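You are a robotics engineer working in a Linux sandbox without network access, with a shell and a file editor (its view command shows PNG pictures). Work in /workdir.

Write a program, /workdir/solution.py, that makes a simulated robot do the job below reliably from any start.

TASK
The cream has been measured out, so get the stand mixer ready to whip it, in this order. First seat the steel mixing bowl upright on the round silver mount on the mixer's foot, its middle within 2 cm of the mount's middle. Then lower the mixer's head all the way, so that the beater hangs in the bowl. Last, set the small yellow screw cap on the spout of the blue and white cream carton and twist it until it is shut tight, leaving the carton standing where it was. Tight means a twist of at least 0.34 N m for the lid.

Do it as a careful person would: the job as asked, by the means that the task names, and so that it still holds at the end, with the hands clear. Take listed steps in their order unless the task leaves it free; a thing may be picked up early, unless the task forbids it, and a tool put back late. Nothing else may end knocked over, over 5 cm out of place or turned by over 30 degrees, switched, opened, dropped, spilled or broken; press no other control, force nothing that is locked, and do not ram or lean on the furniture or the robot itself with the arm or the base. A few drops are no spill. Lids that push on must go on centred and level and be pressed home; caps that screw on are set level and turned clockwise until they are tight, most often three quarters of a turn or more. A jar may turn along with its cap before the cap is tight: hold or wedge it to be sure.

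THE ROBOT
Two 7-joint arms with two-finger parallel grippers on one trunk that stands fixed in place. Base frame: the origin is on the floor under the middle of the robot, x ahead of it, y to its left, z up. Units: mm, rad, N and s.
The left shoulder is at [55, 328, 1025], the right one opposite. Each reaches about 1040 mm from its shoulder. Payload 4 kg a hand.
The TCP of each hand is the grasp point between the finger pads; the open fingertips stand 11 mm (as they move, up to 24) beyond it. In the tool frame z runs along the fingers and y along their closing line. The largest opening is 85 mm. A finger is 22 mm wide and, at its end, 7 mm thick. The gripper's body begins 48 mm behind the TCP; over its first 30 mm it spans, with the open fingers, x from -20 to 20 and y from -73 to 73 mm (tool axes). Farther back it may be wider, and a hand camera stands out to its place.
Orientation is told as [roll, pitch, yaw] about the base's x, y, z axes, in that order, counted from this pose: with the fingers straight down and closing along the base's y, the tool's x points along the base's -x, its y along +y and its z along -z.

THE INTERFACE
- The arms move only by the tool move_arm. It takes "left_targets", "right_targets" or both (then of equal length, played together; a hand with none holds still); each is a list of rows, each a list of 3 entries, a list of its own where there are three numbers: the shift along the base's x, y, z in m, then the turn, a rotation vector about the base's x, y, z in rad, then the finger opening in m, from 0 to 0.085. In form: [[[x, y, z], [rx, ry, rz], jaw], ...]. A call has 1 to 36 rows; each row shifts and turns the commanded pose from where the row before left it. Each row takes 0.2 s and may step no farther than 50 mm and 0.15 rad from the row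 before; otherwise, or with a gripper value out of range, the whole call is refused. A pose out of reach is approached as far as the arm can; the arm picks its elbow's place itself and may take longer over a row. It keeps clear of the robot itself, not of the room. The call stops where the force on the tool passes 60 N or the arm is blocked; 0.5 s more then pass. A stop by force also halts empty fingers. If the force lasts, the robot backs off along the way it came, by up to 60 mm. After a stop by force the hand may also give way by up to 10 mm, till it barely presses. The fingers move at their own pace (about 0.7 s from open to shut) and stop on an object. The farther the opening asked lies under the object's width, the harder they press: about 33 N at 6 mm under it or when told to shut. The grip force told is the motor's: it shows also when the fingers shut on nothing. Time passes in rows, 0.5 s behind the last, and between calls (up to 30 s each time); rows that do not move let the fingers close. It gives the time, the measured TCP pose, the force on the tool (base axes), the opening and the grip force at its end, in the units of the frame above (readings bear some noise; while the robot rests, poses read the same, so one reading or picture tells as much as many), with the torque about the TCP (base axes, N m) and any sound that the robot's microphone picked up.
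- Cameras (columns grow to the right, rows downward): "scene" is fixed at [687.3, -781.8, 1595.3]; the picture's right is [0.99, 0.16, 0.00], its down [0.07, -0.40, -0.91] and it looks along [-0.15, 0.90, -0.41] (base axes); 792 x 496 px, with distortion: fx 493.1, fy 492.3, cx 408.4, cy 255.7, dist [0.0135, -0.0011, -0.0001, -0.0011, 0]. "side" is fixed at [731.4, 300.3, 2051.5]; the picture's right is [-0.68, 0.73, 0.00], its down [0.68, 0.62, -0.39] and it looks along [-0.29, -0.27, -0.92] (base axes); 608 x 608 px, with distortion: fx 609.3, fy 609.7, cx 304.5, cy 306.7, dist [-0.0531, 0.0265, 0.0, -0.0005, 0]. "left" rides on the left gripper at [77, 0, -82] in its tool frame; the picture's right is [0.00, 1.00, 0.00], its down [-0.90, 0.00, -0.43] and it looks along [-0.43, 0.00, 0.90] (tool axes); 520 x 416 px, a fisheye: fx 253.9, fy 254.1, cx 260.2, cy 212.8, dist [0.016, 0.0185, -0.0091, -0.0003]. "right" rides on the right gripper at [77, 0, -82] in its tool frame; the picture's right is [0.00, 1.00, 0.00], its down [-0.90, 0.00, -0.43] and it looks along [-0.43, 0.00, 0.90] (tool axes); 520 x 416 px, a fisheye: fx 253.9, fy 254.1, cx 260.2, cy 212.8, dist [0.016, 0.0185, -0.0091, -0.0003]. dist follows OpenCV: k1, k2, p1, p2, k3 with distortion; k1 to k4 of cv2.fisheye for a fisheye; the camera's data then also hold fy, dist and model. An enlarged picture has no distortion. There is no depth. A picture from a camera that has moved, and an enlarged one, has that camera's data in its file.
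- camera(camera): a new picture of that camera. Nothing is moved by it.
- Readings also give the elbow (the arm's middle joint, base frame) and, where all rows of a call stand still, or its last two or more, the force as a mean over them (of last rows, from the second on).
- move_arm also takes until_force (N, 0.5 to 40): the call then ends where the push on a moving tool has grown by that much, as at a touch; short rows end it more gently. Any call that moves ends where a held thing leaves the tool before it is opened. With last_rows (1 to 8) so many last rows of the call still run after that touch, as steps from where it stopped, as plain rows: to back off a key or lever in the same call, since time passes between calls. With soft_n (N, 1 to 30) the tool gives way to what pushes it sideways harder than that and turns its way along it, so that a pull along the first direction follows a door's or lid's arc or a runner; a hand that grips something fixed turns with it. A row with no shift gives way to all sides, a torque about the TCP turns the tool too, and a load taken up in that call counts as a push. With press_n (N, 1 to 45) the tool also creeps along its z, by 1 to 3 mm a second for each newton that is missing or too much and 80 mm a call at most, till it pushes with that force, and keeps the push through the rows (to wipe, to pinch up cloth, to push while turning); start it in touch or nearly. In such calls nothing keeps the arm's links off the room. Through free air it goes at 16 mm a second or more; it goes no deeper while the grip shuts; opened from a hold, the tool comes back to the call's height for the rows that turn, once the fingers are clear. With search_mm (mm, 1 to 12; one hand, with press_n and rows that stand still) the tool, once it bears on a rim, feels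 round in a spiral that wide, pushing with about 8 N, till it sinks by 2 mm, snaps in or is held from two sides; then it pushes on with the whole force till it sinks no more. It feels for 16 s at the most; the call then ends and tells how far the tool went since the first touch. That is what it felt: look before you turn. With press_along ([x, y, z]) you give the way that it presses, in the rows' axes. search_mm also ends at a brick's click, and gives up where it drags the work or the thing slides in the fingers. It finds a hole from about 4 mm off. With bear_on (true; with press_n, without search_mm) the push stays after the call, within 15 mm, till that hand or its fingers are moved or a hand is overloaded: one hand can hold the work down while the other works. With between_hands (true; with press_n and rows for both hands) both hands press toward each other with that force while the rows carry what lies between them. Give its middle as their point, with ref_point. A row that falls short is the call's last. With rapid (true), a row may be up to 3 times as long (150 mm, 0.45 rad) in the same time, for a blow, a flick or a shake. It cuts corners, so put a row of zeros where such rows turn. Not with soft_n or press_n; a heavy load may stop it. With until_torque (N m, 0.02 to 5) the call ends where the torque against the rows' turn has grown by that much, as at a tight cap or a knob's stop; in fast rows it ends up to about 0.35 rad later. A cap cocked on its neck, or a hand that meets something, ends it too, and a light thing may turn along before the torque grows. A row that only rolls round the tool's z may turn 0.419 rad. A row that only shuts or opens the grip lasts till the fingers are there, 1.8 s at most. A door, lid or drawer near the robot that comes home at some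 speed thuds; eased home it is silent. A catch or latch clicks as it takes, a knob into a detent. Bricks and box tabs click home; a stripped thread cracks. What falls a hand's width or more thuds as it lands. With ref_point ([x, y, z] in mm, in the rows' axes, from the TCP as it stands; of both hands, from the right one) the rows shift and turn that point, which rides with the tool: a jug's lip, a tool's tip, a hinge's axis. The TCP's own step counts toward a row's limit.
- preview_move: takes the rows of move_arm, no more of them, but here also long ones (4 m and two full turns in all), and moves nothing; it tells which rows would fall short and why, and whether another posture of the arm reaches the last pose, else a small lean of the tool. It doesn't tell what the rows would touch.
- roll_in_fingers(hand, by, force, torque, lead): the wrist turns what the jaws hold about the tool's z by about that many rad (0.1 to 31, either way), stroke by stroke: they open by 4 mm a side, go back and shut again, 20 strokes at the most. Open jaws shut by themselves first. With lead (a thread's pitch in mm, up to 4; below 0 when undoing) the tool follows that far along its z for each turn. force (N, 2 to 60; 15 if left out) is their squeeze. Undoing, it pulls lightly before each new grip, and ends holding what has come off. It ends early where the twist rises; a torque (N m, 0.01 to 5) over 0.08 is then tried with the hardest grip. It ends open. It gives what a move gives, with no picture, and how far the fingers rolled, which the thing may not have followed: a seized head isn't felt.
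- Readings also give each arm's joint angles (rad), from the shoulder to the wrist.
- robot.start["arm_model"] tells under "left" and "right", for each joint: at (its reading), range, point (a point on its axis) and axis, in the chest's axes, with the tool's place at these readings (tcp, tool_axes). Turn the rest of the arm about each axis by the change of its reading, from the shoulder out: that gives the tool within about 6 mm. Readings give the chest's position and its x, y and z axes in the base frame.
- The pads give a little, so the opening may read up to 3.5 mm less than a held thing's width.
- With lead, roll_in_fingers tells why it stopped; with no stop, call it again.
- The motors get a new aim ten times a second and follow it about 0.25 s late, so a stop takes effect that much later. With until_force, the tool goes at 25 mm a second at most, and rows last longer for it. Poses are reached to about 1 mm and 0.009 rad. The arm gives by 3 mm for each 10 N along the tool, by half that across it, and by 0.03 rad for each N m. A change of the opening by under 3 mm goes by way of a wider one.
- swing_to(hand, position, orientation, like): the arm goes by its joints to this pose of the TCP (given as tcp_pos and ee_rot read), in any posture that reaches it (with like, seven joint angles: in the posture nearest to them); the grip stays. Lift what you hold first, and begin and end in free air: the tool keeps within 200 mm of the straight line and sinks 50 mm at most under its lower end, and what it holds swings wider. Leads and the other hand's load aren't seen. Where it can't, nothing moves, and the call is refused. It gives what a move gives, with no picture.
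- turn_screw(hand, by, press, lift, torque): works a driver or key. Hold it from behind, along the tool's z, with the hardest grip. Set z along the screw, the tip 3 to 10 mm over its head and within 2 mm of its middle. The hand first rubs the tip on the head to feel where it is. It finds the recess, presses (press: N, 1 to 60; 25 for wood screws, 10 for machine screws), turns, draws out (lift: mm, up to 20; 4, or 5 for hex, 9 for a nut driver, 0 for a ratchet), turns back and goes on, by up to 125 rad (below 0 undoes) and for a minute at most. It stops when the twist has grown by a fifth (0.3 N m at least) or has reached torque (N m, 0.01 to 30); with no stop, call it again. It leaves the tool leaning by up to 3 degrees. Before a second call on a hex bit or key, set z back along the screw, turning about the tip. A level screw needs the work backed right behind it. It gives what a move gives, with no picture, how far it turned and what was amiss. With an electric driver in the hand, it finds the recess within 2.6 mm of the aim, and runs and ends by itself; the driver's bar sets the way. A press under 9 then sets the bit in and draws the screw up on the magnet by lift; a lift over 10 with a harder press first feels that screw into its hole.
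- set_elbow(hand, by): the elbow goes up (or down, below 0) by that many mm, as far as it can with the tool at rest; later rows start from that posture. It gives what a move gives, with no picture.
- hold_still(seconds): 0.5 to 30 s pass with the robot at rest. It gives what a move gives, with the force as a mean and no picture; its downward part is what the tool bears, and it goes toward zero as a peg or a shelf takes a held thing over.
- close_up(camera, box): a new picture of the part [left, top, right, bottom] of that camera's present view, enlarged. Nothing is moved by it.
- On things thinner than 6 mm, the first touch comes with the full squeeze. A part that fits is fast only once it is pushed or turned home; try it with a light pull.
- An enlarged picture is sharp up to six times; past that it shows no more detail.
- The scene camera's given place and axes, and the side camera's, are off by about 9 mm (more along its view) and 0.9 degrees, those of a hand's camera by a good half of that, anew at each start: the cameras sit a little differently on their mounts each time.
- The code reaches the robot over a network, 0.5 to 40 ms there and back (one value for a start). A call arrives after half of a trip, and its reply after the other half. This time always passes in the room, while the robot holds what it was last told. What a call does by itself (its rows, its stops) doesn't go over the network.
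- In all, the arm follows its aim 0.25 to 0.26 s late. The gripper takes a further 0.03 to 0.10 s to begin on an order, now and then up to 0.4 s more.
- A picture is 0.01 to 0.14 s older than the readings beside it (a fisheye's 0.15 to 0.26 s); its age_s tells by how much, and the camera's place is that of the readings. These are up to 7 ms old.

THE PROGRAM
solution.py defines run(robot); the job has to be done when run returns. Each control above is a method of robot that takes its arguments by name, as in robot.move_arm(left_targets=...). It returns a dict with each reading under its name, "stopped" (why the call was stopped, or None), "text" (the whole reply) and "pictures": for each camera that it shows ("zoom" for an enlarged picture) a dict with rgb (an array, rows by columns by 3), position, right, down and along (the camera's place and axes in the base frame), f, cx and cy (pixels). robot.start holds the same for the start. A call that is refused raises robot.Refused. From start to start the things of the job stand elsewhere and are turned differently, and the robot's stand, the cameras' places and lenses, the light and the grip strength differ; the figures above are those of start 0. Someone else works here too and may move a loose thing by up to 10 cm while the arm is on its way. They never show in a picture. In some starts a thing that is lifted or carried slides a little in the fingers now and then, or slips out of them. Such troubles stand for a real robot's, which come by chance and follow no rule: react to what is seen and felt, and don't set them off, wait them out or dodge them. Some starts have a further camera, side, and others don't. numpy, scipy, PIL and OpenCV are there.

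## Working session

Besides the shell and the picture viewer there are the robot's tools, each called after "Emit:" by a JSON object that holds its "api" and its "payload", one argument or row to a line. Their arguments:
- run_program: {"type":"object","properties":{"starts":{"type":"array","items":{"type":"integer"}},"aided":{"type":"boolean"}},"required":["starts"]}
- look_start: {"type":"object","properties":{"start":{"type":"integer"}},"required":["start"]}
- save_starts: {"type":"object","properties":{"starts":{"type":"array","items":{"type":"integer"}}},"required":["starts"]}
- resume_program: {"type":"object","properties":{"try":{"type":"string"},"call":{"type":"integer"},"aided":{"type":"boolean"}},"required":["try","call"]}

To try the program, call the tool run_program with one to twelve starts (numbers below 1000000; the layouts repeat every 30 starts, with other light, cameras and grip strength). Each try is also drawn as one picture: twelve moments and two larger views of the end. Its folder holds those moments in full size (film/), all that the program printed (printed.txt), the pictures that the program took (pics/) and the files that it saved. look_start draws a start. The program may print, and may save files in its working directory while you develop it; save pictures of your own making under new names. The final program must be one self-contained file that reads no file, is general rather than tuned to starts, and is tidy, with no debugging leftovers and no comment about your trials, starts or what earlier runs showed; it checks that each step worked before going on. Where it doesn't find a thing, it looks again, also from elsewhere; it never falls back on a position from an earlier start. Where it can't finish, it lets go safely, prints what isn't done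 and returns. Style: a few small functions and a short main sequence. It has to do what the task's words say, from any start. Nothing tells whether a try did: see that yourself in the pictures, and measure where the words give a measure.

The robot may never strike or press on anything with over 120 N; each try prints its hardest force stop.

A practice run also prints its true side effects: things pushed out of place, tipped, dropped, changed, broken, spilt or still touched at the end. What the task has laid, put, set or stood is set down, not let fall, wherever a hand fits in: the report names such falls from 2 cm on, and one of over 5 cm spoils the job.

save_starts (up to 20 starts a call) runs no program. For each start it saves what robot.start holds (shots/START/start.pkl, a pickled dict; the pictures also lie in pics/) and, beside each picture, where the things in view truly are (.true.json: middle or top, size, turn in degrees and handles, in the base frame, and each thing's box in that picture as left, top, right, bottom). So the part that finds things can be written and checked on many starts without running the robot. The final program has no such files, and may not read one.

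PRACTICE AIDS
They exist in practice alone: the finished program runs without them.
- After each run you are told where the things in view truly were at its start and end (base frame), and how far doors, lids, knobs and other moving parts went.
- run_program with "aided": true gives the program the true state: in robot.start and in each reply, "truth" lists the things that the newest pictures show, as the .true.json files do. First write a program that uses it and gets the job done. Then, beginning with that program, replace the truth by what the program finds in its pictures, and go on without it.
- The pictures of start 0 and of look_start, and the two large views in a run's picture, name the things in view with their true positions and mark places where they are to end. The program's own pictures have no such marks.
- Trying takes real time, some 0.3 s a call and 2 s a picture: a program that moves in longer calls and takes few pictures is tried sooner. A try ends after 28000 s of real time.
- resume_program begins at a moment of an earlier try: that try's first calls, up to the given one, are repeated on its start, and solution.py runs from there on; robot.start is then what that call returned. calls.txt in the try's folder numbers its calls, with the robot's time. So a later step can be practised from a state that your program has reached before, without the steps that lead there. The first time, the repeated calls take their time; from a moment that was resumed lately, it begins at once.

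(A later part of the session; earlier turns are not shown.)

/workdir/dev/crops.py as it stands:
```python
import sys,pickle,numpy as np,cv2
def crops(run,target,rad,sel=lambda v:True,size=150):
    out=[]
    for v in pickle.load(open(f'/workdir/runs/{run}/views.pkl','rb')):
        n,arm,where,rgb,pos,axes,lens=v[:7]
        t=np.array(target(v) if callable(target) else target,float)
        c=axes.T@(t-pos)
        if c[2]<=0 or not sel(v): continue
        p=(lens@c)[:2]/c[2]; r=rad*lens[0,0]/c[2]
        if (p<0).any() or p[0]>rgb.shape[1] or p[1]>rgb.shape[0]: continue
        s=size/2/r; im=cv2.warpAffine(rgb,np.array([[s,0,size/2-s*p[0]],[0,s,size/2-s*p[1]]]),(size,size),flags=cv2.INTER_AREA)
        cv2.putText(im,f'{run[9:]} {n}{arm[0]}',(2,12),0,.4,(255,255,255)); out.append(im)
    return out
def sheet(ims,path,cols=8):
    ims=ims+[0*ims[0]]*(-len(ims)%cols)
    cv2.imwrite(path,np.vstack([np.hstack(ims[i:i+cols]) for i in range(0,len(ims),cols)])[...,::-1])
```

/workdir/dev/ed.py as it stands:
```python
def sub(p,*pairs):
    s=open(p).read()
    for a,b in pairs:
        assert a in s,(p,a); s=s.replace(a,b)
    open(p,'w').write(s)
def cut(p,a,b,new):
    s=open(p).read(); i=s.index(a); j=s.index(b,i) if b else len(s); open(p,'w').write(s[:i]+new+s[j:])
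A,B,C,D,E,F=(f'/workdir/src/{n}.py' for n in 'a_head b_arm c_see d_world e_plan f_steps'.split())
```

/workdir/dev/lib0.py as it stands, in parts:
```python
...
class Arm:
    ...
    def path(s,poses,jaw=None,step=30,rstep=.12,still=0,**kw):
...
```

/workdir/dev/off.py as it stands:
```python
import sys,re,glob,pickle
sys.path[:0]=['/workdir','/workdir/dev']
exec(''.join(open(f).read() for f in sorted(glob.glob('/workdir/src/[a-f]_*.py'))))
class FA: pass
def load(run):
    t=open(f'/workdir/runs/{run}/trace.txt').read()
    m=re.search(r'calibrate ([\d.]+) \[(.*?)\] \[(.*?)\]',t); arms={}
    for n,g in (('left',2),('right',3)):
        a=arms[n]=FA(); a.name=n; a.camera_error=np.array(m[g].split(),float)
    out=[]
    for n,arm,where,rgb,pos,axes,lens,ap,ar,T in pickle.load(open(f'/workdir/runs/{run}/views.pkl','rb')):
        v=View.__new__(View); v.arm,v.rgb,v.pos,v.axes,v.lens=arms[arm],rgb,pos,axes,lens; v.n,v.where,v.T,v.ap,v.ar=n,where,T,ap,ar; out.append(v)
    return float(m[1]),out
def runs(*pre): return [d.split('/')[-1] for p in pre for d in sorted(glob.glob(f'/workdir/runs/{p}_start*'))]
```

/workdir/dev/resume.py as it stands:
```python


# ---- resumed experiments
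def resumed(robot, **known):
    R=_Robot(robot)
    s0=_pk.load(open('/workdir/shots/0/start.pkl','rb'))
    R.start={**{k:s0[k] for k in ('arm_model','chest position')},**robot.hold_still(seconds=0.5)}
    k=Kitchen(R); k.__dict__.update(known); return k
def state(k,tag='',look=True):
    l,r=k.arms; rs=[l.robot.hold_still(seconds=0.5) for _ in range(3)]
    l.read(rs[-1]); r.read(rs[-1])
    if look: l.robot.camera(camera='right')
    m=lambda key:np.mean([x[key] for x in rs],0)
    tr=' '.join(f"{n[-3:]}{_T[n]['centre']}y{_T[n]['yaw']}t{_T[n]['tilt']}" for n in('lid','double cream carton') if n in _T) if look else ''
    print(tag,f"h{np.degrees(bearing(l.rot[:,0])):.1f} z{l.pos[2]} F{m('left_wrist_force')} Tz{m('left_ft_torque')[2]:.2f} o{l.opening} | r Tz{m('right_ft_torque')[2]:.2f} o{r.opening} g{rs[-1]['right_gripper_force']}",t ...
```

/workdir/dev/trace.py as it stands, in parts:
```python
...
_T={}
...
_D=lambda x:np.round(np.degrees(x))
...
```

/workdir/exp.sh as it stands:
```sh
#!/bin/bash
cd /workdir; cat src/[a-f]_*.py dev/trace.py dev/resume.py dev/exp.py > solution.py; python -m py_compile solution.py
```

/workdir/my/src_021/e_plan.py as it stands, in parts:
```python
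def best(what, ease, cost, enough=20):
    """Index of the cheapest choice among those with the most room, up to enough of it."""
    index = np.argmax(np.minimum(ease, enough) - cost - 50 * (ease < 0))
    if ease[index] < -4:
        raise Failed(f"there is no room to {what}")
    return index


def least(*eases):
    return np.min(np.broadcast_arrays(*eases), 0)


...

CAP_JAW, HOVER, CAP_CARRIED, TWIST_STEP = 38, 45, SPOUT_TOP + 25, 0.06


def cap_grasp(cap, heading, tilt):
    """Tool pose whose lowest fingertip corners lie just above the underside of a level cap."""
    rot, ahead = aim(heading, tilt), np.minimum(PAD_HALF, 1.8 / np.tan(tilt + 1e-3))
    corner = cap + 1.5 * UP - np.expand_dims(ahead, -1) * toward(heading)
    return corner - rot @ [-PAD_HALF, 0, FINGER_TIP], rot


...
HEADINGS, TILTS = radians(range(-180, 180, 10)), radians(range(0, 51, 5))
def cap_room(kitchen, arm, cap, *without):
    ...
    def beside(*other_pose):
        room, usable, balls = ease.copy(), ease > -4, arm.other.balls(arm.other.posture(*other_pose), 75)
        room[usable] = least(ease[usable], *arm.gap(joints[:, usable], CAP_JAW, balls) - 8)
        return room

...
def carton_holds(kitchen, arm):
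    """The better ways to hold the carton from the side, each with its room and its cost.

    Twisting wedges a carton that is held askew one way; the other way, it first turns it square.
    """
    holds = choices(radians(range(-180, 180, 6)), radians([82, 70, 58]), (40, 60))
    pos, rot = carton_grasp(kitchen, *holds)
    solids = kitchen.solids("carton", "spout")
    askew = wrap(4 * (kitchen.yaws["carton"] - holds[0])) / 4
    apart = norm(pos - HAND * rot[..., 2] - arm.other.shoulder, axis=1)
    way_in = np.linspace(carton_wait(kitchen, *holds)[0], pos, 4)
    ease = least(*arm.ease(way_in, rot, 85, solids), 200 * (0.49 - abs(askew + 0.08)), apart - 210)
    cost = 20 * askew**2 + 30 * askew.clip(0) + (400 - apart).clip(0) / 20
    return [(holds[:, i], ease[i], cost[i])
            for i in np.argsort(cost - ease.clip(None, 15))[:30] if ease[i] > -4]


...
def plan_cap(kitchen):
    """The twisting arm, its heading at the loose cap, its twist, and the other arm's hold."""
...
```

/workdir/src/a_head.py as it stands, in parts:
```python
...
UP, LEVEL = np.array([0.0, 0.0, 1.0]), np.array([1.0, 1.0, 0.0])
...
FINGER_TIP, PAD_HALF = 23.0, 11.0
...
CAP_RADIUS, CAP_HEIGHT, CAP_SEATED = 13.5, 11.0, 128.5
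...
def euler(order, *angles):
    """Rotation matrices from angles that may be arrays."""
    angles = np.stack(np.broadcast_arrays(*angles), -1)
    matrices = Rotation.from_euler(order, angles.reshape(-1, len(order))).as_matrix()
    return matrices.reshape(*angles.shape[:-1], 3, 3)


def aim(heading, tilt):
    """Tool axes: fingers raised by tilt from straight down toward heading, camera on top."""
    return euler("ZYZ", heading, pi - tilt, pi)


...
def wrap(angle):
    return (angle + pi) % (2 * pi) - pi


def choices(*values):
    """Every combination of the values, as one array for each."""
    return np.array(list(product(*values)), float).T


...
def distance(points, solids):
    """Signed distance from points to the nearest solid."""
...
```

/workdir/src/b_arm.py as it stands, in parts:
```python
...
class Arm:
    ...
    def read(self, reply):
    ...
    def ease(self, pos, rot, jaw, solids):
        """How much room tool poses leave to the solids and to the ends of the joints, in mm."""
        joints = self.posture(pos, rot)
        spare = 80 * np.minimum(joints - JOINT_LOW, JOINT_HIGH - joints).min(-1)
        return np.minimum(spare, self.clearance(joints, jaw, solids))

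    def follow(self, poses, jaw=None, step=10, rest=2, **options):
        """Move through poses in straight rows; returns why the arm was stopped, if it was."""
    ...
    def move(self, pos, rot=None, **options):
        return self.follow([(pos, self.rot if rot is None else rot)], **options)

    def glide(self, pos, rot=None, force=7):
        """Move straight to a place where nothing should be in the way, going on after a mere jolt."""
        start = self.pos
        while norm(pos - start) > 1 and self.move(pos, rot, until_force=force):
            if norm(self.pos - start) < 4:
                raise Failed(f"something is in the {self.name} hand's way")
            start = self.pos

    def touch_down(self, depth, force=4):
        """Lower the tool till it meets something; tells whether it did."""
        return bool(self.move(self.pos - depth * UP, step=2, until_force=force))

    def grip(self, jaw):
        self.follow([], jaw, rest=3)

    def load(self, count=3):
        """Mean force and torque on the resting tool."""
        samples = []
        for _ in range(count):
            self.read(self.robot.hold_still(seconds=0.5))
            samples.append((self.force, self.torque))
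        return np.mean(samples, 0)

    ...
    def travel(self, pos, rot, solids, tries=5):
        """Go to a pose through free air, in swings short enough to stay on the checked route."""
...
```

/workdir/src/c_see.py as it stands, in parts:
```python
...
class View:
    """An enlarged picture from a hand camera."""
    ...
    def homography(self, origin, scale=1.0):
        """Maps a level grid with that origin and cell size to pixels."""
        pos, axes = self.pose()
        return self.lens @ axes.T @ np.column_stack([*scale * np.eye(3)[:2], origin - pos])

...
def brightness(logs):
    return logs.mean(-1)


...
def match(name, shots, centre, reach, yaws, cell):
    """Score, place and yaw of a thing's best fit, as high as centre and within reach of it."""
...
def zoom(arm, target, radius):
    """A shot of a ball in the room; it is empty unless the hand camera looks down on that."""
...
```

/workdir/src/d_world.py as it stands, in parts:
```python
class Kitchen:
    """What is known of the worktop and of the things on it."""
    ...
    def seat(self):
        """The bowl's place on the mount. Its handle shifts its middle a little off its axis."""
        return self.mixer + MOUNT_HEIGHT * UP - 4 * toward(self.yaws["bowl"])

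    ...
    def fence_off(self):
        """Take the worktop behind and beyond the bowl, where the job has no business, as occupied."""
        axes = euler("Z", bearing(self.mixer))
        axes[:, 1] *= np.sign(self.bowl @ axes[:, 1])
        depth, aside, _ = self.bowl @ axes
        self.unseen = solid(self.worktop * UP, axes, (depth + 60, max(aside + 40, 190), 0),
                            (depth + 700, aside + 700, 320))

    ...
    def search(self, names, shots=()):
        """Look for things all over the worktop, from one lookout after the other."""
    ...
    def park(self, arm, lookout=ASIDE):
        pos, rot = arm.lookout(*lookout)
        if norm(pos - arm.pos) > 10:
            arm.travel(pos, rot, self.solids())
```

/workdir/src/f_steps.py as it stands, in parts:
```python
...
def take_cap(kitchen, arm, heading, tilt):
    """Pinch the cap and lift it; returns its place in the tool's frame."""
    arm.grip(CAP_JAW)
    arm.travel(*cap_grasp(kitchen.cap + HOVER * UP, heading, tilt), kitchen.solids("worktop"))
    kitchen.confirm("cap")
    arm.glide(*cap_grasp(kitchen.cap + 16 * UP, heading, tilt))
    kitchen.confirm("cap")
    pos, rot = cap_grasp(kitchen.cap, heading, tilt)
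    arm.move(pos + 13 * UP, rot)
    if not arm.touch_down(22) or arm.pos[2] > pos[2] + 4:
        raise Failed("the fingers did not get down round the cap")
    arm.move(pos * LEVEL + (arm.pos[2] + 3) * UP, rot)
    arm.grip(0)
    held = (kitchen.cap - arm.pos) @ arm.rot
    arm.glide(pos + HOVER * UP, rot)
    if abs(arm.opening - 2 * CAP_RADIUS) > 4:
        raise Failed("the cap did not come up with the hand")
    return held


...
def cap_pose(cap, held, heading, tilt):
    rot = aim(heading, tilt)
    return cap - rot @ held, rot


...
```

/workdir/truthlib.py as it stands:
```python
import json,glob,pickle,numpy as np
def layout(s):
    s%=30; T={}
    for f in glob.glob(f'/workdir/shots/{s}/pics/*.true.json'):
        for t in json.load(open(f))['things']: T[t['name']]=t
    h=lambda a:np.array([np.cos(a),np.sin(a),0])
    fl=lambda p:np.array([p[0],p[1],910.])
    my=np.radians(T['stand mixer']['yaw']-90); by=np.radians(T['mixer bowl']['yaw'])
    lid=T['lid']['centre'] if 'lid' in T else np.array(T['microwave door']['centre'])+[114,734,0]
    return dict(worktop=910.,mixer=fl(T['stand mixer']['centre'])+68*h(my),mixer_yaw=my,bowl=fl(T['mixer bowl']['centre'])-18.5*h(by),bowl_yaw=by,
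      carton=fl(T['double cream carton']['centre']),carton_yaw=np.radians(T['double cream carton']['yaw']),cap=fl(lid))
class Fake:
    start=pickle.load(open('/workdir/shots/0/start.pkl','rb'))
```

```bash
cd /workdir && grep -h "screw on\|plan_cap" runs/022_start15[47]/trace.txt runs/022_start161/trace.txt runs/020_start97/trace.txt; python - <<'E'
exec(open('dev/ed.py').read())
sub(E,('''def best(what''','''# ---------------------------------------------------------------- choosing grasps

# The models of the arms and the things are padded: a choice may overlap them by this much.
PADDING = 8


def best(what'''),
("- cost - 50 * (ease < 0))\n    if ease[index] < -4:","- cost - (ease < 0) * (50 - 10 * ease))\n    if ease[index] < -PADDING:"),
("ease > -4, arm.other","ease > -PADDING, arm.other"),("if ease[i] > -4]","if ease[i] > -PADDING]"))
E
cat > my/p2.py <<'E'
exec(open('/workdir/dev/off.py').read())
from truthlib import *
_b=best
def best(what,ease,*a,**k):
    global last; i=_b(what,ease,*a,**k); last=ease[i]; return i
for s in map(int,sys.argv[1:]):
    rng=np.random.default_rng(s); o=[]
    for _ in range(8):
        L=layout(s)
        for n in ('mixer','carton','cap'): L[n]=L[n]+rng.normal(0,2,3)*LEVEL
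        k=Kitchen(Fake); k.__dict__.update(L); k.yaws={n:L[n+'_yaw']+rng.normal(0,.025) for n in('mixer','bowl','carton')}; k.fence_off(); k.yaws['bowl']=radians({1:170,11:155,21:170}.get(s,130)); k.bowl=k.seat(); k.head_angle=0
        try: r=plan_cap(k); o.append(f'{last:.0f}:{r[0].name[0]}{np.degrees(r[2][0]):.0f}h{np.degrees(r[3][0]):.0f}a{np.degrees(wrap(4*(k.yaws["carton"]-r[3][0]))/4):.0f}')
        except Failed as e: o.append('FAIL')
    print(s,*o)
E
export OMP_NUM_THREADS=1 OPENBLAS_NUM_THREADS=1; (python my/p2.py 4 7 11 25 > my/o0 & python my/p2.py 8 14 22 1 > my/o1; wait); cat my/o0 my/o1
```

```text
   best screw on the cap ease 1
   plan_cap left 0.0 twist [25. 20. 40.] hold [ 6. 82.] 60.0
   best screw on the cap ease 1
   plan_cap left 0.0 twist [30. 30. 40.] hold [30. 82.] 60.0
   best screw on the cap ease -0
   plan_cap left -150.0 twist [10. 60. 70.] hold [24. 82.] 60.0
   best screw on the cap ease -1
   plan_cap left 0.0 twist [30. 30. 40.] hold [30. 82.] 60.0
4 1:l25h6a1 1:l25h6a-1 2:l25h6a0 4:l25h6a-1 -1:l25h6a-1 5:l25h6a-1 -2:l25h6a2 -0:l25h6a-1
7 -4:l25h-6a-29 -3:l30h30a24 2:l30h30a23 -2:l30h30a24 2:l30h30a23 8:l30h30a21 -1:l30h30a24 -7:l30h36a19
11 -0:l10h24a-13 -0:l10h24a-14 1:l10h24a-13 1:l10h24a-13 3:l10h24a-13 1:l10h24a-12 -2:l10h24a-12 3:l10h24a-12
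25 1:l15h0a-10 1:l15h-6a-3 1:l20h0a-9 2:l20h0a-9 1:l15h-6a-3 0:l15h-6a-5 -0:l20h12a-22 1:l15h-6a-4
8 5:l10h0a-12 7:l10h0a-11 8:l10h0a-10 10:l10h6a-17 7:l15h-6a-6 7:l10h6a-19 7:l10h6a-19 7:l15h-6a-6
14 8:l5h24a-3 3:r25h-66a-1 8:l5h24a-1 2:l10h30a-6 5:l5h24a-1 5:l5h24a-3 7:l5h24a-5 8:l5h24a-3
22 8:l25h6a-4 3:l20h6a-6 2:l20h12a-10 2:l20h12a-9 4:l20h12a-10 3:l20h12a-10 6:l25h0a-4 1:l20h6a-4
1 8:l10h114a14 11:l10h108a20 9:l10h108a20 4:l10h114a12 7:l10h114a13 7:l10h114a13 11:l10h108a17 7:l10h114a10
```

```bash
cd /workdir && cat > dev/exp.py <<'E'


def run(robot):
    k=resumed(robot,worktop=910.7); arm=k.arms[1]; h=radians(40); rng=np.random.default_rng(1); t=radians(35)
    def lid():
        for c in ('scene','right'): arm.robot.camera(camera=c)
        return np.array(_T['lid']['centre']),_T['lid']['tilt']
    for i in range(12):
        c=lid()[0]*LEVEL+910.7*UP; pos,rot=cap_grasp(c,h,t)
        arm.grip(CAP_JAW); arm.move(pos+50*UP,rot); arm.move(pos+13*UP,rot); arm.touch_down(22); arm.move(pos*LEVEL+(arm.pos[2]+3)*UP,rot); arm.grip(0)
        z=rng.uniform(45,158); arm.move(arm.pos+30*UP); arm.move(*cap_grasp(np.array([680,220,911+z]),h,t))
        arm.move(arm.pos+[-20,0,0],jaw=31,step=5); arm.load(4); q=lid(); print(round(z),q)
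        if q[1]>20 or norm(q[0]-[670,220,915])>70: break
E
./exp.sh
```

```text
(no output)
```

Emit:
{"api": "resume_program", "payload": {
  "try": "022_start140",
  "call": 169,
  "aided": true
}}

```text
start 140: the program ran to its end; ended at 579 s after 205 calls; force stops 0; side effects: none; picture: runs/025_start140/film.png
truly, at the start (base frame, mm): mixer bowl middle [498.0, -294.0, 985.0], turned 90.0 degrees; stand mixer middle [688.0, -30.0, 1022.0], turned -90.0 degrees; stand mixer head middle [784.0, -30.0, 1272.0], turned to 50.0 degrees (shut 0.0, open 50.0); double cream carton middle [543.0, 242.0, 976.0], turned 177.0 degrees; microwave door middle [606.0, -544.0, 1061.0], turned to 0.0 degrees (shut 0.0, open 100.0); stand mixer beater middle [614.0, -30.0, 1234.0], turned to 0.0 degrees (shut 0.0, open 180.0); lid middle [720.0, 190.0, 915.0], turned 90.0 degrees
truly, at the end (base frame, mm): mixer bowl middle [601.0, -35.0, 1026.0], turned 129.0 degrees; stand mixer middle [683.0, -40.0, 1022.0], turned -86.0 degrees; stand mixer head middle [694.0, -39.0, 1196.0], turned to -0.0 degrees (shut 0.0, open 50.0); double cream carton middle [543.0, 242.0, 976.0], turned 177.0 degrees; lid middle [720.0, 190.0, 915.0], turned 90.0 degrees; stand mixer beater middle [613.0, -45.0, 1041.0], turned to 0.0 degrees (shut 0.0, open 180.0); stand mixer cord middle [959.0, 115.0, 941.0]; stand mixer plug middle [1033.0, 160.0, 1080.0], turned -90.0 degrees; stand mixer speed dial middle [773.0, -107.0, 1198.0], turned to 0.0 degrees (shut 0.0, open 120.0); tap lever middle [978.0, 520.0, 982.0], turned to -0.0 degrees (shut 0.0, open 40.0)
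truly, parts that move: stand mixer head turns from 0 (shut) to 50 (open) degrees: 50 at the start, -0 to 50 on the way, -0 at the end; microwave door turns from 0 (shut) to 100 (open) degrees: 0 at the start, 0 to 0 on the way, 0 at the end; stand mixer beater turns from 0 (shut) to 180 (open) degrees: 0 at the start, 0 to 0 on the way, 0 at the end; stand mixer speed dial turns from 0 (shut) to 120 (open) degrees: 0 at the start, 0 to 0 on the way, 0 at the end; tap lever turns from 0 (shut) to 40 (open) degrees: -0 at the start, -0 to -0 on the way, -0 at the end; tap spout turns from 0 (shut) to 60 (open) degrees: 0 at the start, 0 to 0 on the way, 0 at the end
103 (array([720., 190., 915.]), 0)
152 (array([720., 190., 915.]), 0)
61 (array([720., 190., 915.]), 0)
152 (array([720., 190., 915.]), 0)
80 (array([720., 190., 915.]), 0)
93 (array([720., 190., 915.]), 0)
139 (array([720., 190., 915.]), 0)
91 (array([720., 190., 915.]), 0)
107 (array([720., 190., 915.]), 0)
48 (array([720., 190., 915.]), 0)
130 (array([720., 190., 915.]), 0)
106 (array([720., 190., 915.]), 0)
```

```bash
cd /workdir && python - <<'E'
exec(open('dev/ed.py').read())
sub('dev/exp.py',('h=radians(40)','h=radians(10)'),('[680,220,911+z]','[695,200,911+z]'),('[670,220,915])>70','[690,200,915])>50'))
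E
./exp.sh
```

```text
(no output)
```

Emit:
{"api": "resume_program", "payload": {
  "try": "022_start140",
  "call": 169,
  "aided": true
}}

```text
start 140: the program ran to its end; ended at 364 s after 35 calls; force stops 0; side effects: none; picture: runs/026_start140/film.png
truly, at the start (base frame, mm): mixer bowl middle [498.0, -294.0, 985.0], turned 90.0 degrees; stand mixer middle [688.0, -30.0, 1022.0], turned -90.0 degrees; stand mixer head middle [784.0, -30.0, 1272.0], turned to 50.0 degrees (shut 0.0, open 50.0); double cream carton middle [543.0, 242.0, 976.0], turned 177.0 degrees; microwave door middle [606.0, -544.0, 1061.0], turned to 0.0 degrees (shut 0.0, open 100.0); stand mixer beater middle [614.0, -30.0, 1234.0], turned to 0.0 degrees (shut 0.0, open 180.0); lid middle [720.0, 190.0, 915.0], turned 90.0 degrees
truly, at the end (base frame, mm): mixer bowl middle [607.0, -19.0, 1026.0], turned 125.0 degrees; stand mixer middle [688.0, -30.0, 1022.0], turned -90.0 degrees; stand mixer head middle [699.0, -30.0, 1196.0], turned to -0.0 degrees (shut 0.0, open 50.0); double cream carton middle [543.0, 242.0, 976.0], turned 177.0 degrees; lid middle [705.0, 293.0, 915.0], turned 86.0 degrees; stand mixer beater middle [618.0, -30.0, 1041.0], turned to 0.0 degrees (shut 0.0, open 180.0); stand mixer cord middle [965.0, 114.0, 941.0]; stand mixer speed dial middle [773.0, -103.0, 1198.0], turned to 0.0 degrees (shut 0.0, open 120.0); stand mixer plug middle [1033.0, 160.0, 1080.0], turned -90.0 degrees
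truly, parts that move: stand mixer head turns from 0 (shut) to 50 (open) degrees: 50 at the start, -0 to 50 on the way, -0 at the end; microwave door turns from 0 (shut) to 100 (open) degrees: 0 at the start, 0 to 0 on the way, 0 at the end; stand mixer beater turns from 0 (shut) to 180 (open) degrees: 0 at the start, 0 to 0 on the way, 0 at the end; stand mixer speed dial turns from 0 (shut) to 120 (open) degrees: 0 at the start, 0 to 0 on the way, 0 at the end; tap lever turns from 0 (shut) to 40 (open) degrees: -0 at the start, -0 to -0 on the way, -0 at the end; tap spout turns from 0 (shut) to 60 (open) degrees: 0 at the start, 0 to 0 on the way, 0 at the end
103 (array([694., 198., 915.]), 0)
152 (array([705., 293., 915.]), 0)
```

```bash
cd /workdir && python - <<'E'
exec(open('dev/ed.py').read())
s=open(E).read().rstrip('\n')+'''


def plan_pinch(kitchen, place, headings, tilts, tip=0):
    """The arm, heading and tilt for fingertips at a place, with room to lessen the tilt by tip."""
    index, heading, tilt = choices((0, 1), headings, tilts)
    rot = aim(heading, np.linspace(tilt, tilt - tip, 7))
    pos, solids = place + 10 * UP - FINGER_TIP * rot[..., 2], kitchen.solids("worktop")
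    ease = np.choose(index.astype(int), [arm.ease(pos, rot, CAP_JAW, solids).min(0) for arm in kitchen.arms])
    i = best("get at the fallen cap", ease, 5 * abs(tilt - np.mean(tilts)))
    return kitchen.arms[int(index[i])], heading[i], tilt[i]


'''
open(E,'w').write(s)
E
cat > my/p3.py <<'E'
exec(open('/workdir/dev/off.py').read())
from truthlib import *
R=[]
def ok(*a):
    try: plan_pinch(*a); return 1
    except Failed: return 0
for s in range(30):
    L=layout(s); rng=np.random.default_rng(s); ax=euler('Z',L['bowl_yaw']-pi/2)
    k=Kitchen(Fake); k.__dict__.update(L); k.yaws={n:L[n+'_yaw'] for n in('mixer','bowl','carton')}; k.fence_off(); k.yaws['bowl']=radians(130); k.bowl=k.seat(); k.head_angle=0
    for _ in range(4):
        p=L['cap']+rng.uniform(0,.8)*(L['carton']-L['cap'])+rng.normal(0,45,3)*LEVEL; w=(p-L['cap'])@ax+[720,240,0]
        if distance(p+10*UP,k.solids('worktop'))<14 or w[1]>335 or w[0]<410: continue
        h=rng.uniform(0,7)
        R.append([ok(k,p+200*UP,HEADINGS,radians([30,40,50])),ok(k,p,HEADINGS,radians(range(45,66,5)),pi/2),ok(k,p,[h,h+pi],radians(range(5,66,5)),radians(50)),ok(k,p,[h],radians(range(5,66,5)),radians(50))])
print(len(R),np.mean(R,0))
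E
time python my/p3.py
cat > dev/exp.py <<'E'


def run(robot):
    k=resumed(robot,worktop=910.7,mixer=np.array([619,-30,910.7]),bowl=np.array([496,-312,910.7]),carton=np.array([543,242,910.7]),yaws=dict(mixer=pi,bowl=2.2,carton=-.05)); k.fence_off(); k.bowl=k.seat(); k.head_angle=0
    k.arms[0].camera_error=np.array([7.1,.5,.8,.3,-1.9,-3.7]); k.arms[1].camera_error=np.array([-.6,2.3,6,-2,-.1,-1.1])
    for a in k.arms[::-1]: a.jaw=a.opening=min(float(a.opening),85); k.park(a); a.grip(CAP_JAW)
    k.cap=np.array([720,190,910.7]); Kitchen.confirm=Kitchen.glance
    def look():
        arm,h,t=plan_pinch(k,k.cap+200*UP,HEADINGS,radians([30,40,50])); k.park(arm.other)
        arm.travel(*cap_grasp(k.cap+200*UP,h,t),k.solids()); zoom(arm,k.cap,30); print(_T['lid']); k.cap=np.array(_T['lid']['centre'])*LEVEL+910.7*UP
    def tip(hs,tilts,angle):
        arm,h,t=plan_pinch(k,k.cap,hs,radians(tilts),angle); k.park(arm.other); print(arm.name,_D(h),_D(t))
        held=take_cap(k,arm,h,t)
        print(arm.follow([cap_pose(k.cap+HOVER*UP,held,h,x) for x in np.linspace(t,t-angle,8)],until_force=7),arm.touch_down(HOVER+5,force=2),(arm.pos+arm.rot@held))
        arm.grip(CAP_JAW); arm.move(arm.pos+HOVER*UP); look(); return h
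    look()
    for _ in range(2):
        h=tip(HEADINGS,range(45,66,5),pi/2); tip([h],range(5,66,5),radians(50))
E
./exp.sh
```

```text
94 [1.         0.25531915 0.34042553 0.31914894]
real	1m25.428s
user	1m19.409s
sys	0m5.665s
```

Emit:
{"api": "resume_program", "payload": {
  "try": "022_start140",
  "call": 169,
  "aided": true
}}

```text
start 140: the program crashed; ended at 363 s after 21 calls; force stops 0; side effects: none; picture: runs/027_start140/film.png
truly, at the start (base frame, mm): mixer bowl middle [498.0, -294.0, 985.0], turned 90.0 degrees; stand mixer middle [688.0, -30.0, 1022.0], turned -90.0 degrees; stand mixer head middle [784.0, -30.0, 1272.0], turned to 50.0 degrees (shut 0.0, open 50.0); double cream carton middle [543.0, 242.0, 976.0], turned 177.0 degrees; microwave door middle [606.0, -544.0, 1061.0], turned to 0.0 degrees (shut 0.0, open 100.0); stand mixer beater middle [614.0, -30.0, 1234.0], turned to 0.0 degrees (shut 0.0, open 180.0); lid middle [720.0, 190.0, 915.0], turned 90.0 degrees
truly, at the end (base frame, mm): mixer bowl middle [607.0, -19.0, 1026.0], turned 125.0 degrees; stand mixer middle [688.0, -30.0, 1022.0], turned -90.0 degrees; stand mixer head middle [699.0, -30.0, 1196.0], turned to -0.0 degrees (shut 0.0, open 50.0); double cream carton middle [543.0, 242.0, 976.0], turned 177.0 degrees; lid middle [720.0, 190.0, 915.0], turned 90.0 degrees; stand mixer beater middle [618.0, -30.0, 1041.0], turned to 0.0 degrees (shut 0.0, open 180.0); stand mixer speed dial middle [773.0, -103.0, 1198.0], turned to 0.0 degrees (shut 0.0, open 120.0); stand mixer plug middle [1033.0, 160.0, 1080.0], turned -90.0 degrees; stand mixer cord middle [965.0, 114.0, 941.0]; tap spout middle [900.0, 579.0, 1182.0], turned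 to 0.0 degrees (shut 0.0, open 60.0); microwave door middle [606.0, -544.0, 1061.0], turned to 0.0 degrees (shut 0.0, open 100.0)
truly, parts that move: stand mixer head turns from 0 (shut) to 50 (open) degrees: 50 at the start, -0 to 50 on the way, -0 at the end; microwave door turns from 0 (shut) to 100 (open) degrees: 0 at the start, 0 to 0 on the way, 0 at the end; stand mixer beater turns from 0 (shut) to 180 (open) degrees: 0 at the start, 0 to 0 on the way, 0 at the end; stand mixer speed dial turns from 0 (shut) to 120 (open) degrees: 0 at the start, 0 to 0 on the way, 0 at the end; tap lever turns from 0 (shut) to 40 (open) degrees: -0 at the start, -0 to -0 on the way, -0 at the end; tap spout turns from 0 (shut) to 60 (open) degrees: 0 at the start, 0 to 0 on the way, 0 at the end
{'name': 'lid', 'centre': [720.0, 190.0, 915.0], 'size': [27.0, 27.0, 11.0], 'yaw': 90.0, 'tilt': 0, 'foot_top_z': [910.0, 921.0]}
Traceback (most recent call last):
  File "solution.py", line 1111, in run
    h=tip(HEADINGS,range(45,66,5),pi/2); tip([h],range(5,66,5),radians(50))
  File "solution.py", line 1105, in tip
    arm,h,t=plan_pinch(k,k.cap,hs,radians(tilts),angle); k.park(arm.other); print(arm.name,_D(h),_D(t))
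            ~~~~~~~~~~^^^^^^^^^^^^^^^^^^^^^^^^^^^^^^^^^
  File "solution.py", line 744, in plan_pinch
    i = best("get at the fallen cap", ease, 5 * abs(tilt - np.mean(tilts)))
  File "solution.py", line 1057, in _g
    r=f(*a,**k); _say('  ',name,fmt(r,*a)); return r
  File "solution.py", line 556, in best
    raise Failed(f"there is no room to {what}")
<run_path>.Failed: there is no room to get at the fallen cap
```

```bash
cd /workdir && python - <<'E'
exec(open('dev/ed.py').read())
cut(E,'def plan_pinch',None,'''def plan_turnover(kitchen):
    """The arm and heading with room to pinch the cap from low down, and to roll the hand above it."""
    index, heading = choices((0, 1), HEADINGS)
    pos, rot = cap_grasp(kitchen.cap, heading, TURNOVER_TILTS[0])
    poses = [(pos, rot), *((pos + ROLL_HEIGHT * UP, rot @ euler("Z", roll)) for roll in range(-3, 4))]
    eases = [least(*(arm.ease(*pose, CAP_JAW, kitchen.solids("worktop")) for pose in poses))
             for arm in kitchen.arms]
    i = best("turn the cap over", np.choose(index.astype(int), eases), abs(heading))
    return kitchen.arms[int(index[i])], heading[i]


''')
sub(E,("SPOUT_TOP + 25, 0.06\n","SPOUT_TOP + 25, 0.06\nTURNOVER_TILTS, ROLL_HEIGHT = radians([63, 57]), 45\n"))
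sub(F,("    if abs(arm.opening - 2 * CAP_RADIUS) > 4:\n","    if arm.opening < CAP_HEIGHT / 2:\n"))
s=open('my/p3.py').read()
s=s.replace('plan_pinch','plan_turnover'); s=s[:s.index('        R.append')]+'        R.append(ok(k.__setattr__("cap",p) or k))\nprint(len(R),np.mean(R))\n'
open('my/p3.py','w').write(s)
s=open('dev/exp.py').read()
s=s[:s.index('    def look')]+'''    def look():
        arm=k.arms[0]; k.park(arm.other); arm.robot.camera(camera='left'); arm.robot.camera(camera='scene'); print({a:_T['lid'][a] for a in('centre','yaw','tilt')}); k.cap=np.array(_T['lid']['centre'])*LEVEL+910.7*UP
        for t in radians([15,40]):
            pos,rot=cap_grasp(k.cap+HOVER*UP,HEADINGS,t); i=np.argmax(arm.ease(pos,rot,CAP_JAW,k.solids('worktop')).clip(None,20)-abs(HEADINGS))
            arm.travel(pos[i],rot[i],k.solids()); zoom(arm,k.cap+10*UP,30)
    def tip(t1,t2):
        arm,h=plan_turnover(k); k.park(arm.other); take_cap(k,arm,h,t1); pos=arm.pos
        roll=(2.9 if arm.opening>20 else pi/2)*-np.sign(arm.joints[6]); print(arm.name,_D(h),arm.opening,arm.joints[6])
        print(arm.follow([(pos,aim(h,t2)@euler('Z',r)) for r in np.linspace(0,roll,4)],until_force=7),arm.joints[6])
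        arm.glide(pos*LEVEL+(k.worktop+(41 if t2>.9 else 22))*UP); arm.robot.camera(camera=arm.name); print('held',{a:_T['lid'][a] for a in('centre','tilt')})
        arm.grip(CAP_JAW); arm.glide(pos+30*UP); look()
    look(); tip(*TURNOVER_TILTS); tip(*TURNOVER_TILTS); tip(pi/4,pi/4); tip(*TURNOVER_TILTS)
'''
open('dev/exp.py','w').write(s)
E
python my/p3.py; ./exp.sh
```

```text
94 0.8404255319148937
```

Emit:
{"api": "resume_program", "payload": {
  "try": "022_start140",
  "call": 169,
  "aided": true
}}

```text
start 140: the program ran to its end; ended at 629 s after 167 calls; force stops 0; side effects: none; picture: runs/028_start140/film.png
truly, at the start (base frame, mm): mixer bowl middle [498.0, -294.0, 985.0], turned 90.0 degrees; stand mixer middle [688.0, -30.0, 1022.0], turned -90.0 degrees; stand mixer head middle [784.0, -30.0, 1272.0], turned to 50.0 degrees (shut 0.0, open 50.0); double cream carton middle [543.0, 242.0, 976.0], turned 177.0 degrees; microwave door middle [606.0, -544.0, 1061.0], turned to 0.0 degrees (shut 0.0, open 100.0); stand mixer beater middle [614.0, -30.0, 1234.0], turned to 0.0 degrees (shut 0.0, open 180.0); lid middle [720.0, 190.0, 915.0], turned 90.0 degrees
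truly, at the end (base frame, mm): mixer bowl middle [607.0, -19.0, 1026.0], turned 125.0 degrees; stand mixer middle [688.0, -30.0, 1022.0], turned -90.0 degrees; stand mixer head middle [699.0, -30.0, 1196.0], turned to -0.0 degrees (shut 0.0, open 50.0); double cream carton middle [543.0, 242.0, 976.0], turned 177.0 degrees; lid middle [719.0, 131.0, 915.0], turned -31.0 degrees; stand mixer beater middle [618.0, -30.0, 1041.0], turned to 0.0 degrees (shut 0.0, open 180.0); stand mixer cord middle [965.0, 114.0, 941.0]; stand mixer plug middle [1033.0, 160.0, 1080.0], turned -90.0 degrees; stand mixer speed dial middle [773.0, -103.0, 1198.0], turned to 0.0 degrees (shut 0.0, open 120.0); microwave door middle [606.0, -544.0, 1061.0], turned to 0.0 degrees (shut 0.0, open 100.0)
truly, parts that move: stand mixer head turns from 0 (shut) to 50 (open) degrees: 50 at the start, -0 to 50 on the way, -0 at the end; microwave door turns from 0 (shut) to 100 (open) degrees: 0 at the start, 0 to 0 on the way, 0 at the end; stand mixer beater turns from 0 (shut) to 180 (open) degrees: 0 at the start, 0 to 0 on the way, 0 at the end; stand mixer speed dial turns from 0 (shut) to 120 (open) degrees: 0 at the start, 0 to 0 on the way, 0 at the end; tap lever turns from 0 (shut) to 40 (open) degrees: -0 at the start, -0 to -0 on the way, -0 at the end; tap spout turns from 0 (shut) to 60 (open) degrees: 0 at the start, 0 to 0 on the way, 0 at the end
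{'centre': [720.0, 190.0, 915.0], 'yaw': 90.0, 'tilt': 0}
left -80.0 26.7 -1.1
None 1.618
held {'centre': [720.0, 184.0, 945.0], 'tilt': 119}
{'centre': [713.0, 203.0, 915.0], 'yaw': 116.0, 'tilt': 180}
left -80.0 27.1 -1.091
None 1.62
held {'centre': [715.0, 196.0, 946.0], 'tilt': 62}
{'centre': [719.0, 177.0, 915.0], 'yaw': -27.0, 'tilt': 180}
left -80.0 26.2 1.742
None -1.049
held {'centre': [718.0, 165.0, 927.0], 'tilt': 91}
{'centre': [718.0, 165.0, 923.0], 'yaw': 179.0, 'tilt': 90}
left -80.0 28.1 -1.114
None 1.585
held {'centre': [720.0, 163.0, 947.0], 'tilt': 152}
{'centre': [719.0, 131.0, 915.0], 'yaw': -31.0, 'tilt': 180}
```

```bash
cd /workdir && cat > my/c4.py <<'E'
import sys; sys.path[:0]=['/workdir','/workdir/dev']
from crops import *
ims=crops('028_start140',lambda v:v[9]['lid']['centre'],26,size=120)
sheet(ims[:18],'my/lies.png',9)
E
python my/c4.py; grep "see cap" runs/028_start140/trace.txt | cut -c1-110 | awk 'NR%2==1'
```

```text
   see cap l 0.79 [718.  192.  910.7] 0 err[-2.  2.] true z915.0 yaw90.0 tilt0
   see cap l 0.72 [718.8 191.2 910.7] 0 err[-1.2  1.2] true z915.0 yaw90.0 tilt0
   see cap l 0.78 [713.  201.  910.7] 0 err[ 0. -2.] true z915.0 yaw116.0 tilt180
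   see cap l 0.59 [712.6 200.2 910.7] 0 err[-0.4 -2.8] true z915.0 yaw116.0 tilt180
   see cap l 0.83 [719.  177.  910.7] 0 err[0. 0.] true z915.0 yaw-27.0 tilt180
   see cap l 0.80 [718.6 176.2 910.7] 0 err[-0.4 -0.8] true z915.0 yaw-27.0 tilt180
   see cap l 0.60 [718.  161.  910.7] 0 err[ 0. -4.] true z923.0 yaw179.0 tilt90
   see cap l 0.71 [719.6 160.6 910.7] 0 err[ 1.6 -4.4] true z923.0 yaw179.0 tilt90Traceback (most recent call last):
  File "/workdir/my/c4.py", line 3, in <module>
    ims=crops('028_start140',lambda v:v[9]['lid']['centre'],26,size=120)
  File "/workdir/dev/crops.py", line 4, in crops
    for v in pickle.load(open(f'/workdir/runs/{run}/views.pkl','rb')):
                         ~~~~^^^^^^^^^^^^^^^^^^^^^^^^^^^^^^^^^^^^^^^
FileNotFoundError: [Errno 2] No such file or directory: '/workdir/runs/028_start140/views.pkl'
```

View /workdir/my/lies.png

```text
The path /workdir/my/lies.png does not exist. Please provide a valid path.
```

```bash
cd /workdir && ls runs/028_start140/pics | grep zoom | tail -40 | paste -sd' '; f=$(ls runs/028_start140/pics/*zoom*.json | tail -1); cat $f | tr -d ' \n' | cut -c1-500; cat > my/c4.py <<'E'
import sys,glob; sys.path[:0]=['/workdir','/workdir/dev']
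from crops import *
F=sorted(glob.glob('runs/028_start140/pics/*zoom*.png'))[-18:]
sheet([cv2.resize(cv2.imread(f)[...,::-1],(125,125),interpolation=cv2.INTER_AREA) for f in F],'my/lies.png',9)
E
python my/c4.py
```

```text
229_zoom.json 229_zoom.png 233_zoom.json 233_zoom.png 241_zoom.json 241_zoom.png 244_zoom.json 244_zoom.png 265_zoom.json 265_zoom.png 269_zoom.json 269_zoom.png 278_zoom.json 278_zoom.png 281_zoom.json 281_zoom.png 302_zoom.json 302_zoom.png 306_zoom.json 306_zoom.png 315_zoom.json 315_zoom.png 318_zoom.json 318_zoom.png 336_zoom.json 336_zoom.png 340_zoom.json 340_zoom.png 348_zoom.json 348_zoom.png 352_zoom.json 352_zoom.png 374_zoom.json 374_zoom.png 379_zoom.json 379_zoom.png
{"position":[717.2,133.1,1093.6],"right":[-0.646,-0.7633,-0.0039],"down":[-0.7376,0.6255,-0.2544],"along":[0.1966,-0.1614,-0.9671],"f":1385.6,"cx":255.3,"cy":-61.3,"age_s":0.215}
```

View /workdir/my/lies.png

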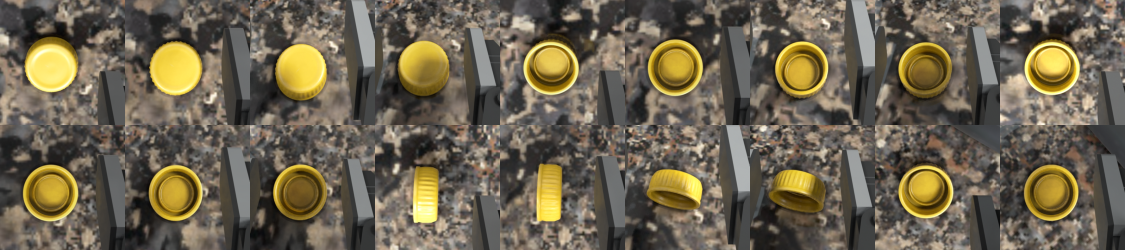

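```bash
cd /workdir && cat > my/u1.py <<'E'
exec(open('/workdir/dev/off.py').read())
import json
def rough(v,c,cell=.25,s0=.5,s1=1.5,blur=0):
    n=int(30/cell); im=brightness(np.log(v.rgb+np.float32(20)))
    if blur: im=cv2.GaussianBlur(im,None,blur)
    g=cv2.warpPerspective(im,v.homography(c-15*LEVEL,cell),(n,n),flags=cv2.INTER_LINEAR|cv2.WARP_INVERSE_MAP)
    d=abs(cv2.GaussianBlur(g,None,s0/cell)-cv2.GaussianBlur(g,None,s1/cell)); r=np.hypot(*(np.mgrid[:n,:n]*cell-15))
    return 100*d[r<9.5].mean()
o=[]
for r in runs('018','020','021','022'):
    z,V=load(r); t=open(f'/workdir/runs/{r}/trace.txt').read()
    for v in V:
        if 'take_cap' not in v.where: continue
        m=re.search(rf'#{v.n-2} .*\n *see cap . ([\d.]+) .*\n *see cap . \S+ \[(.*?)\]',t)
        if m and float(m[1])>.4: o.append((round(float(rough(v,np.array(m[2].split(),float)+11*UP)),1),r[9:],v.n,float(m[1])))
print(len(o),sorted(o)[-9:],np.median([x[0] for x in o]))
a=FA(); a.camera_error=np.array([7.1,.5,.8,.3,-1.9,-3.7])
for i,f in enumerate(sorted(glob.glob('runs/028_start140/pics/*zoom*.png'))[-18:]):
    j=json.load(open(f[:-3]+'json')); j['rgb']=cv2.imread(f)[...,::-1]; j['position']=np.array(j['position']); v=View(a,j)
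    p=np.array([*[(720,190),(713,203),(719,177),(718,165),(719,131)][i//4],910.7]); s,q,_=match('cap',[[v]],p,12,[0],2); _,q,_=match('cap',[[v]],q,5,[0],.4)
    print(['up','over','over','edge','over'][i//4],'%.2f'%s,(q-p)[:2].round(0),'%.1f %.1f'%(rough(v,q+11*UP),rough(v,q+11*UP,blur=3)),end=' | ')
E
python my/u1.py
```

```text
83 [(4.4, '101', 166, 0.54), (4.5, '116', 113, 0.54), (5.4, '115', 115, 0.48), (5.7, '111', 486, 0.63), (5.7, '111', 489, 0.63), (6.1, '111', 524, 0.65), (6.2, '111', 521, 0.62), (7.8, '111', 193, 0.45), (7.9, '111', 196, 0.46)] 2.1
up 0.55 [ 1. -0.] 2.9 2.8 | up 0.84 [-0. -1.] 0.8 0.8 | up 0.79 [-1.  1.] 0.9 0.9 | up 0.75 [-1.  1.] 1.3 1.3 | over 0.81 [-4.  0.] 9.7 8.5 | over 0.88 [-0.  0.] 6.3 5.6 | over 0.78 [-0. -1.] 6.8 6.0 | over 0.57 [-0. -1.] 5.6 4.8 | over 0.81 [-4.  0.] 10.0 8.9 | over 0.88 [-0.  0.] 6.3 5.5 | over 0.83 [-0. -1.] 6.8 6.0 | over 0.73 [-1. -1.] 5.5 4.6 | edge 0.37 [1. 6.] 6.1 5.1 | edge 0.40 [0. 0.] 5.5 4.8 | edge 0.60 [-0. -2.] 8.1 7.1 | edge 0.71 [ 2. -4.] 10.2 9.0 | over 0.84 [-1.  1.] 7.6 6.7 | over 0.79 [-0.  0.] 6.2 5.4 | 
```

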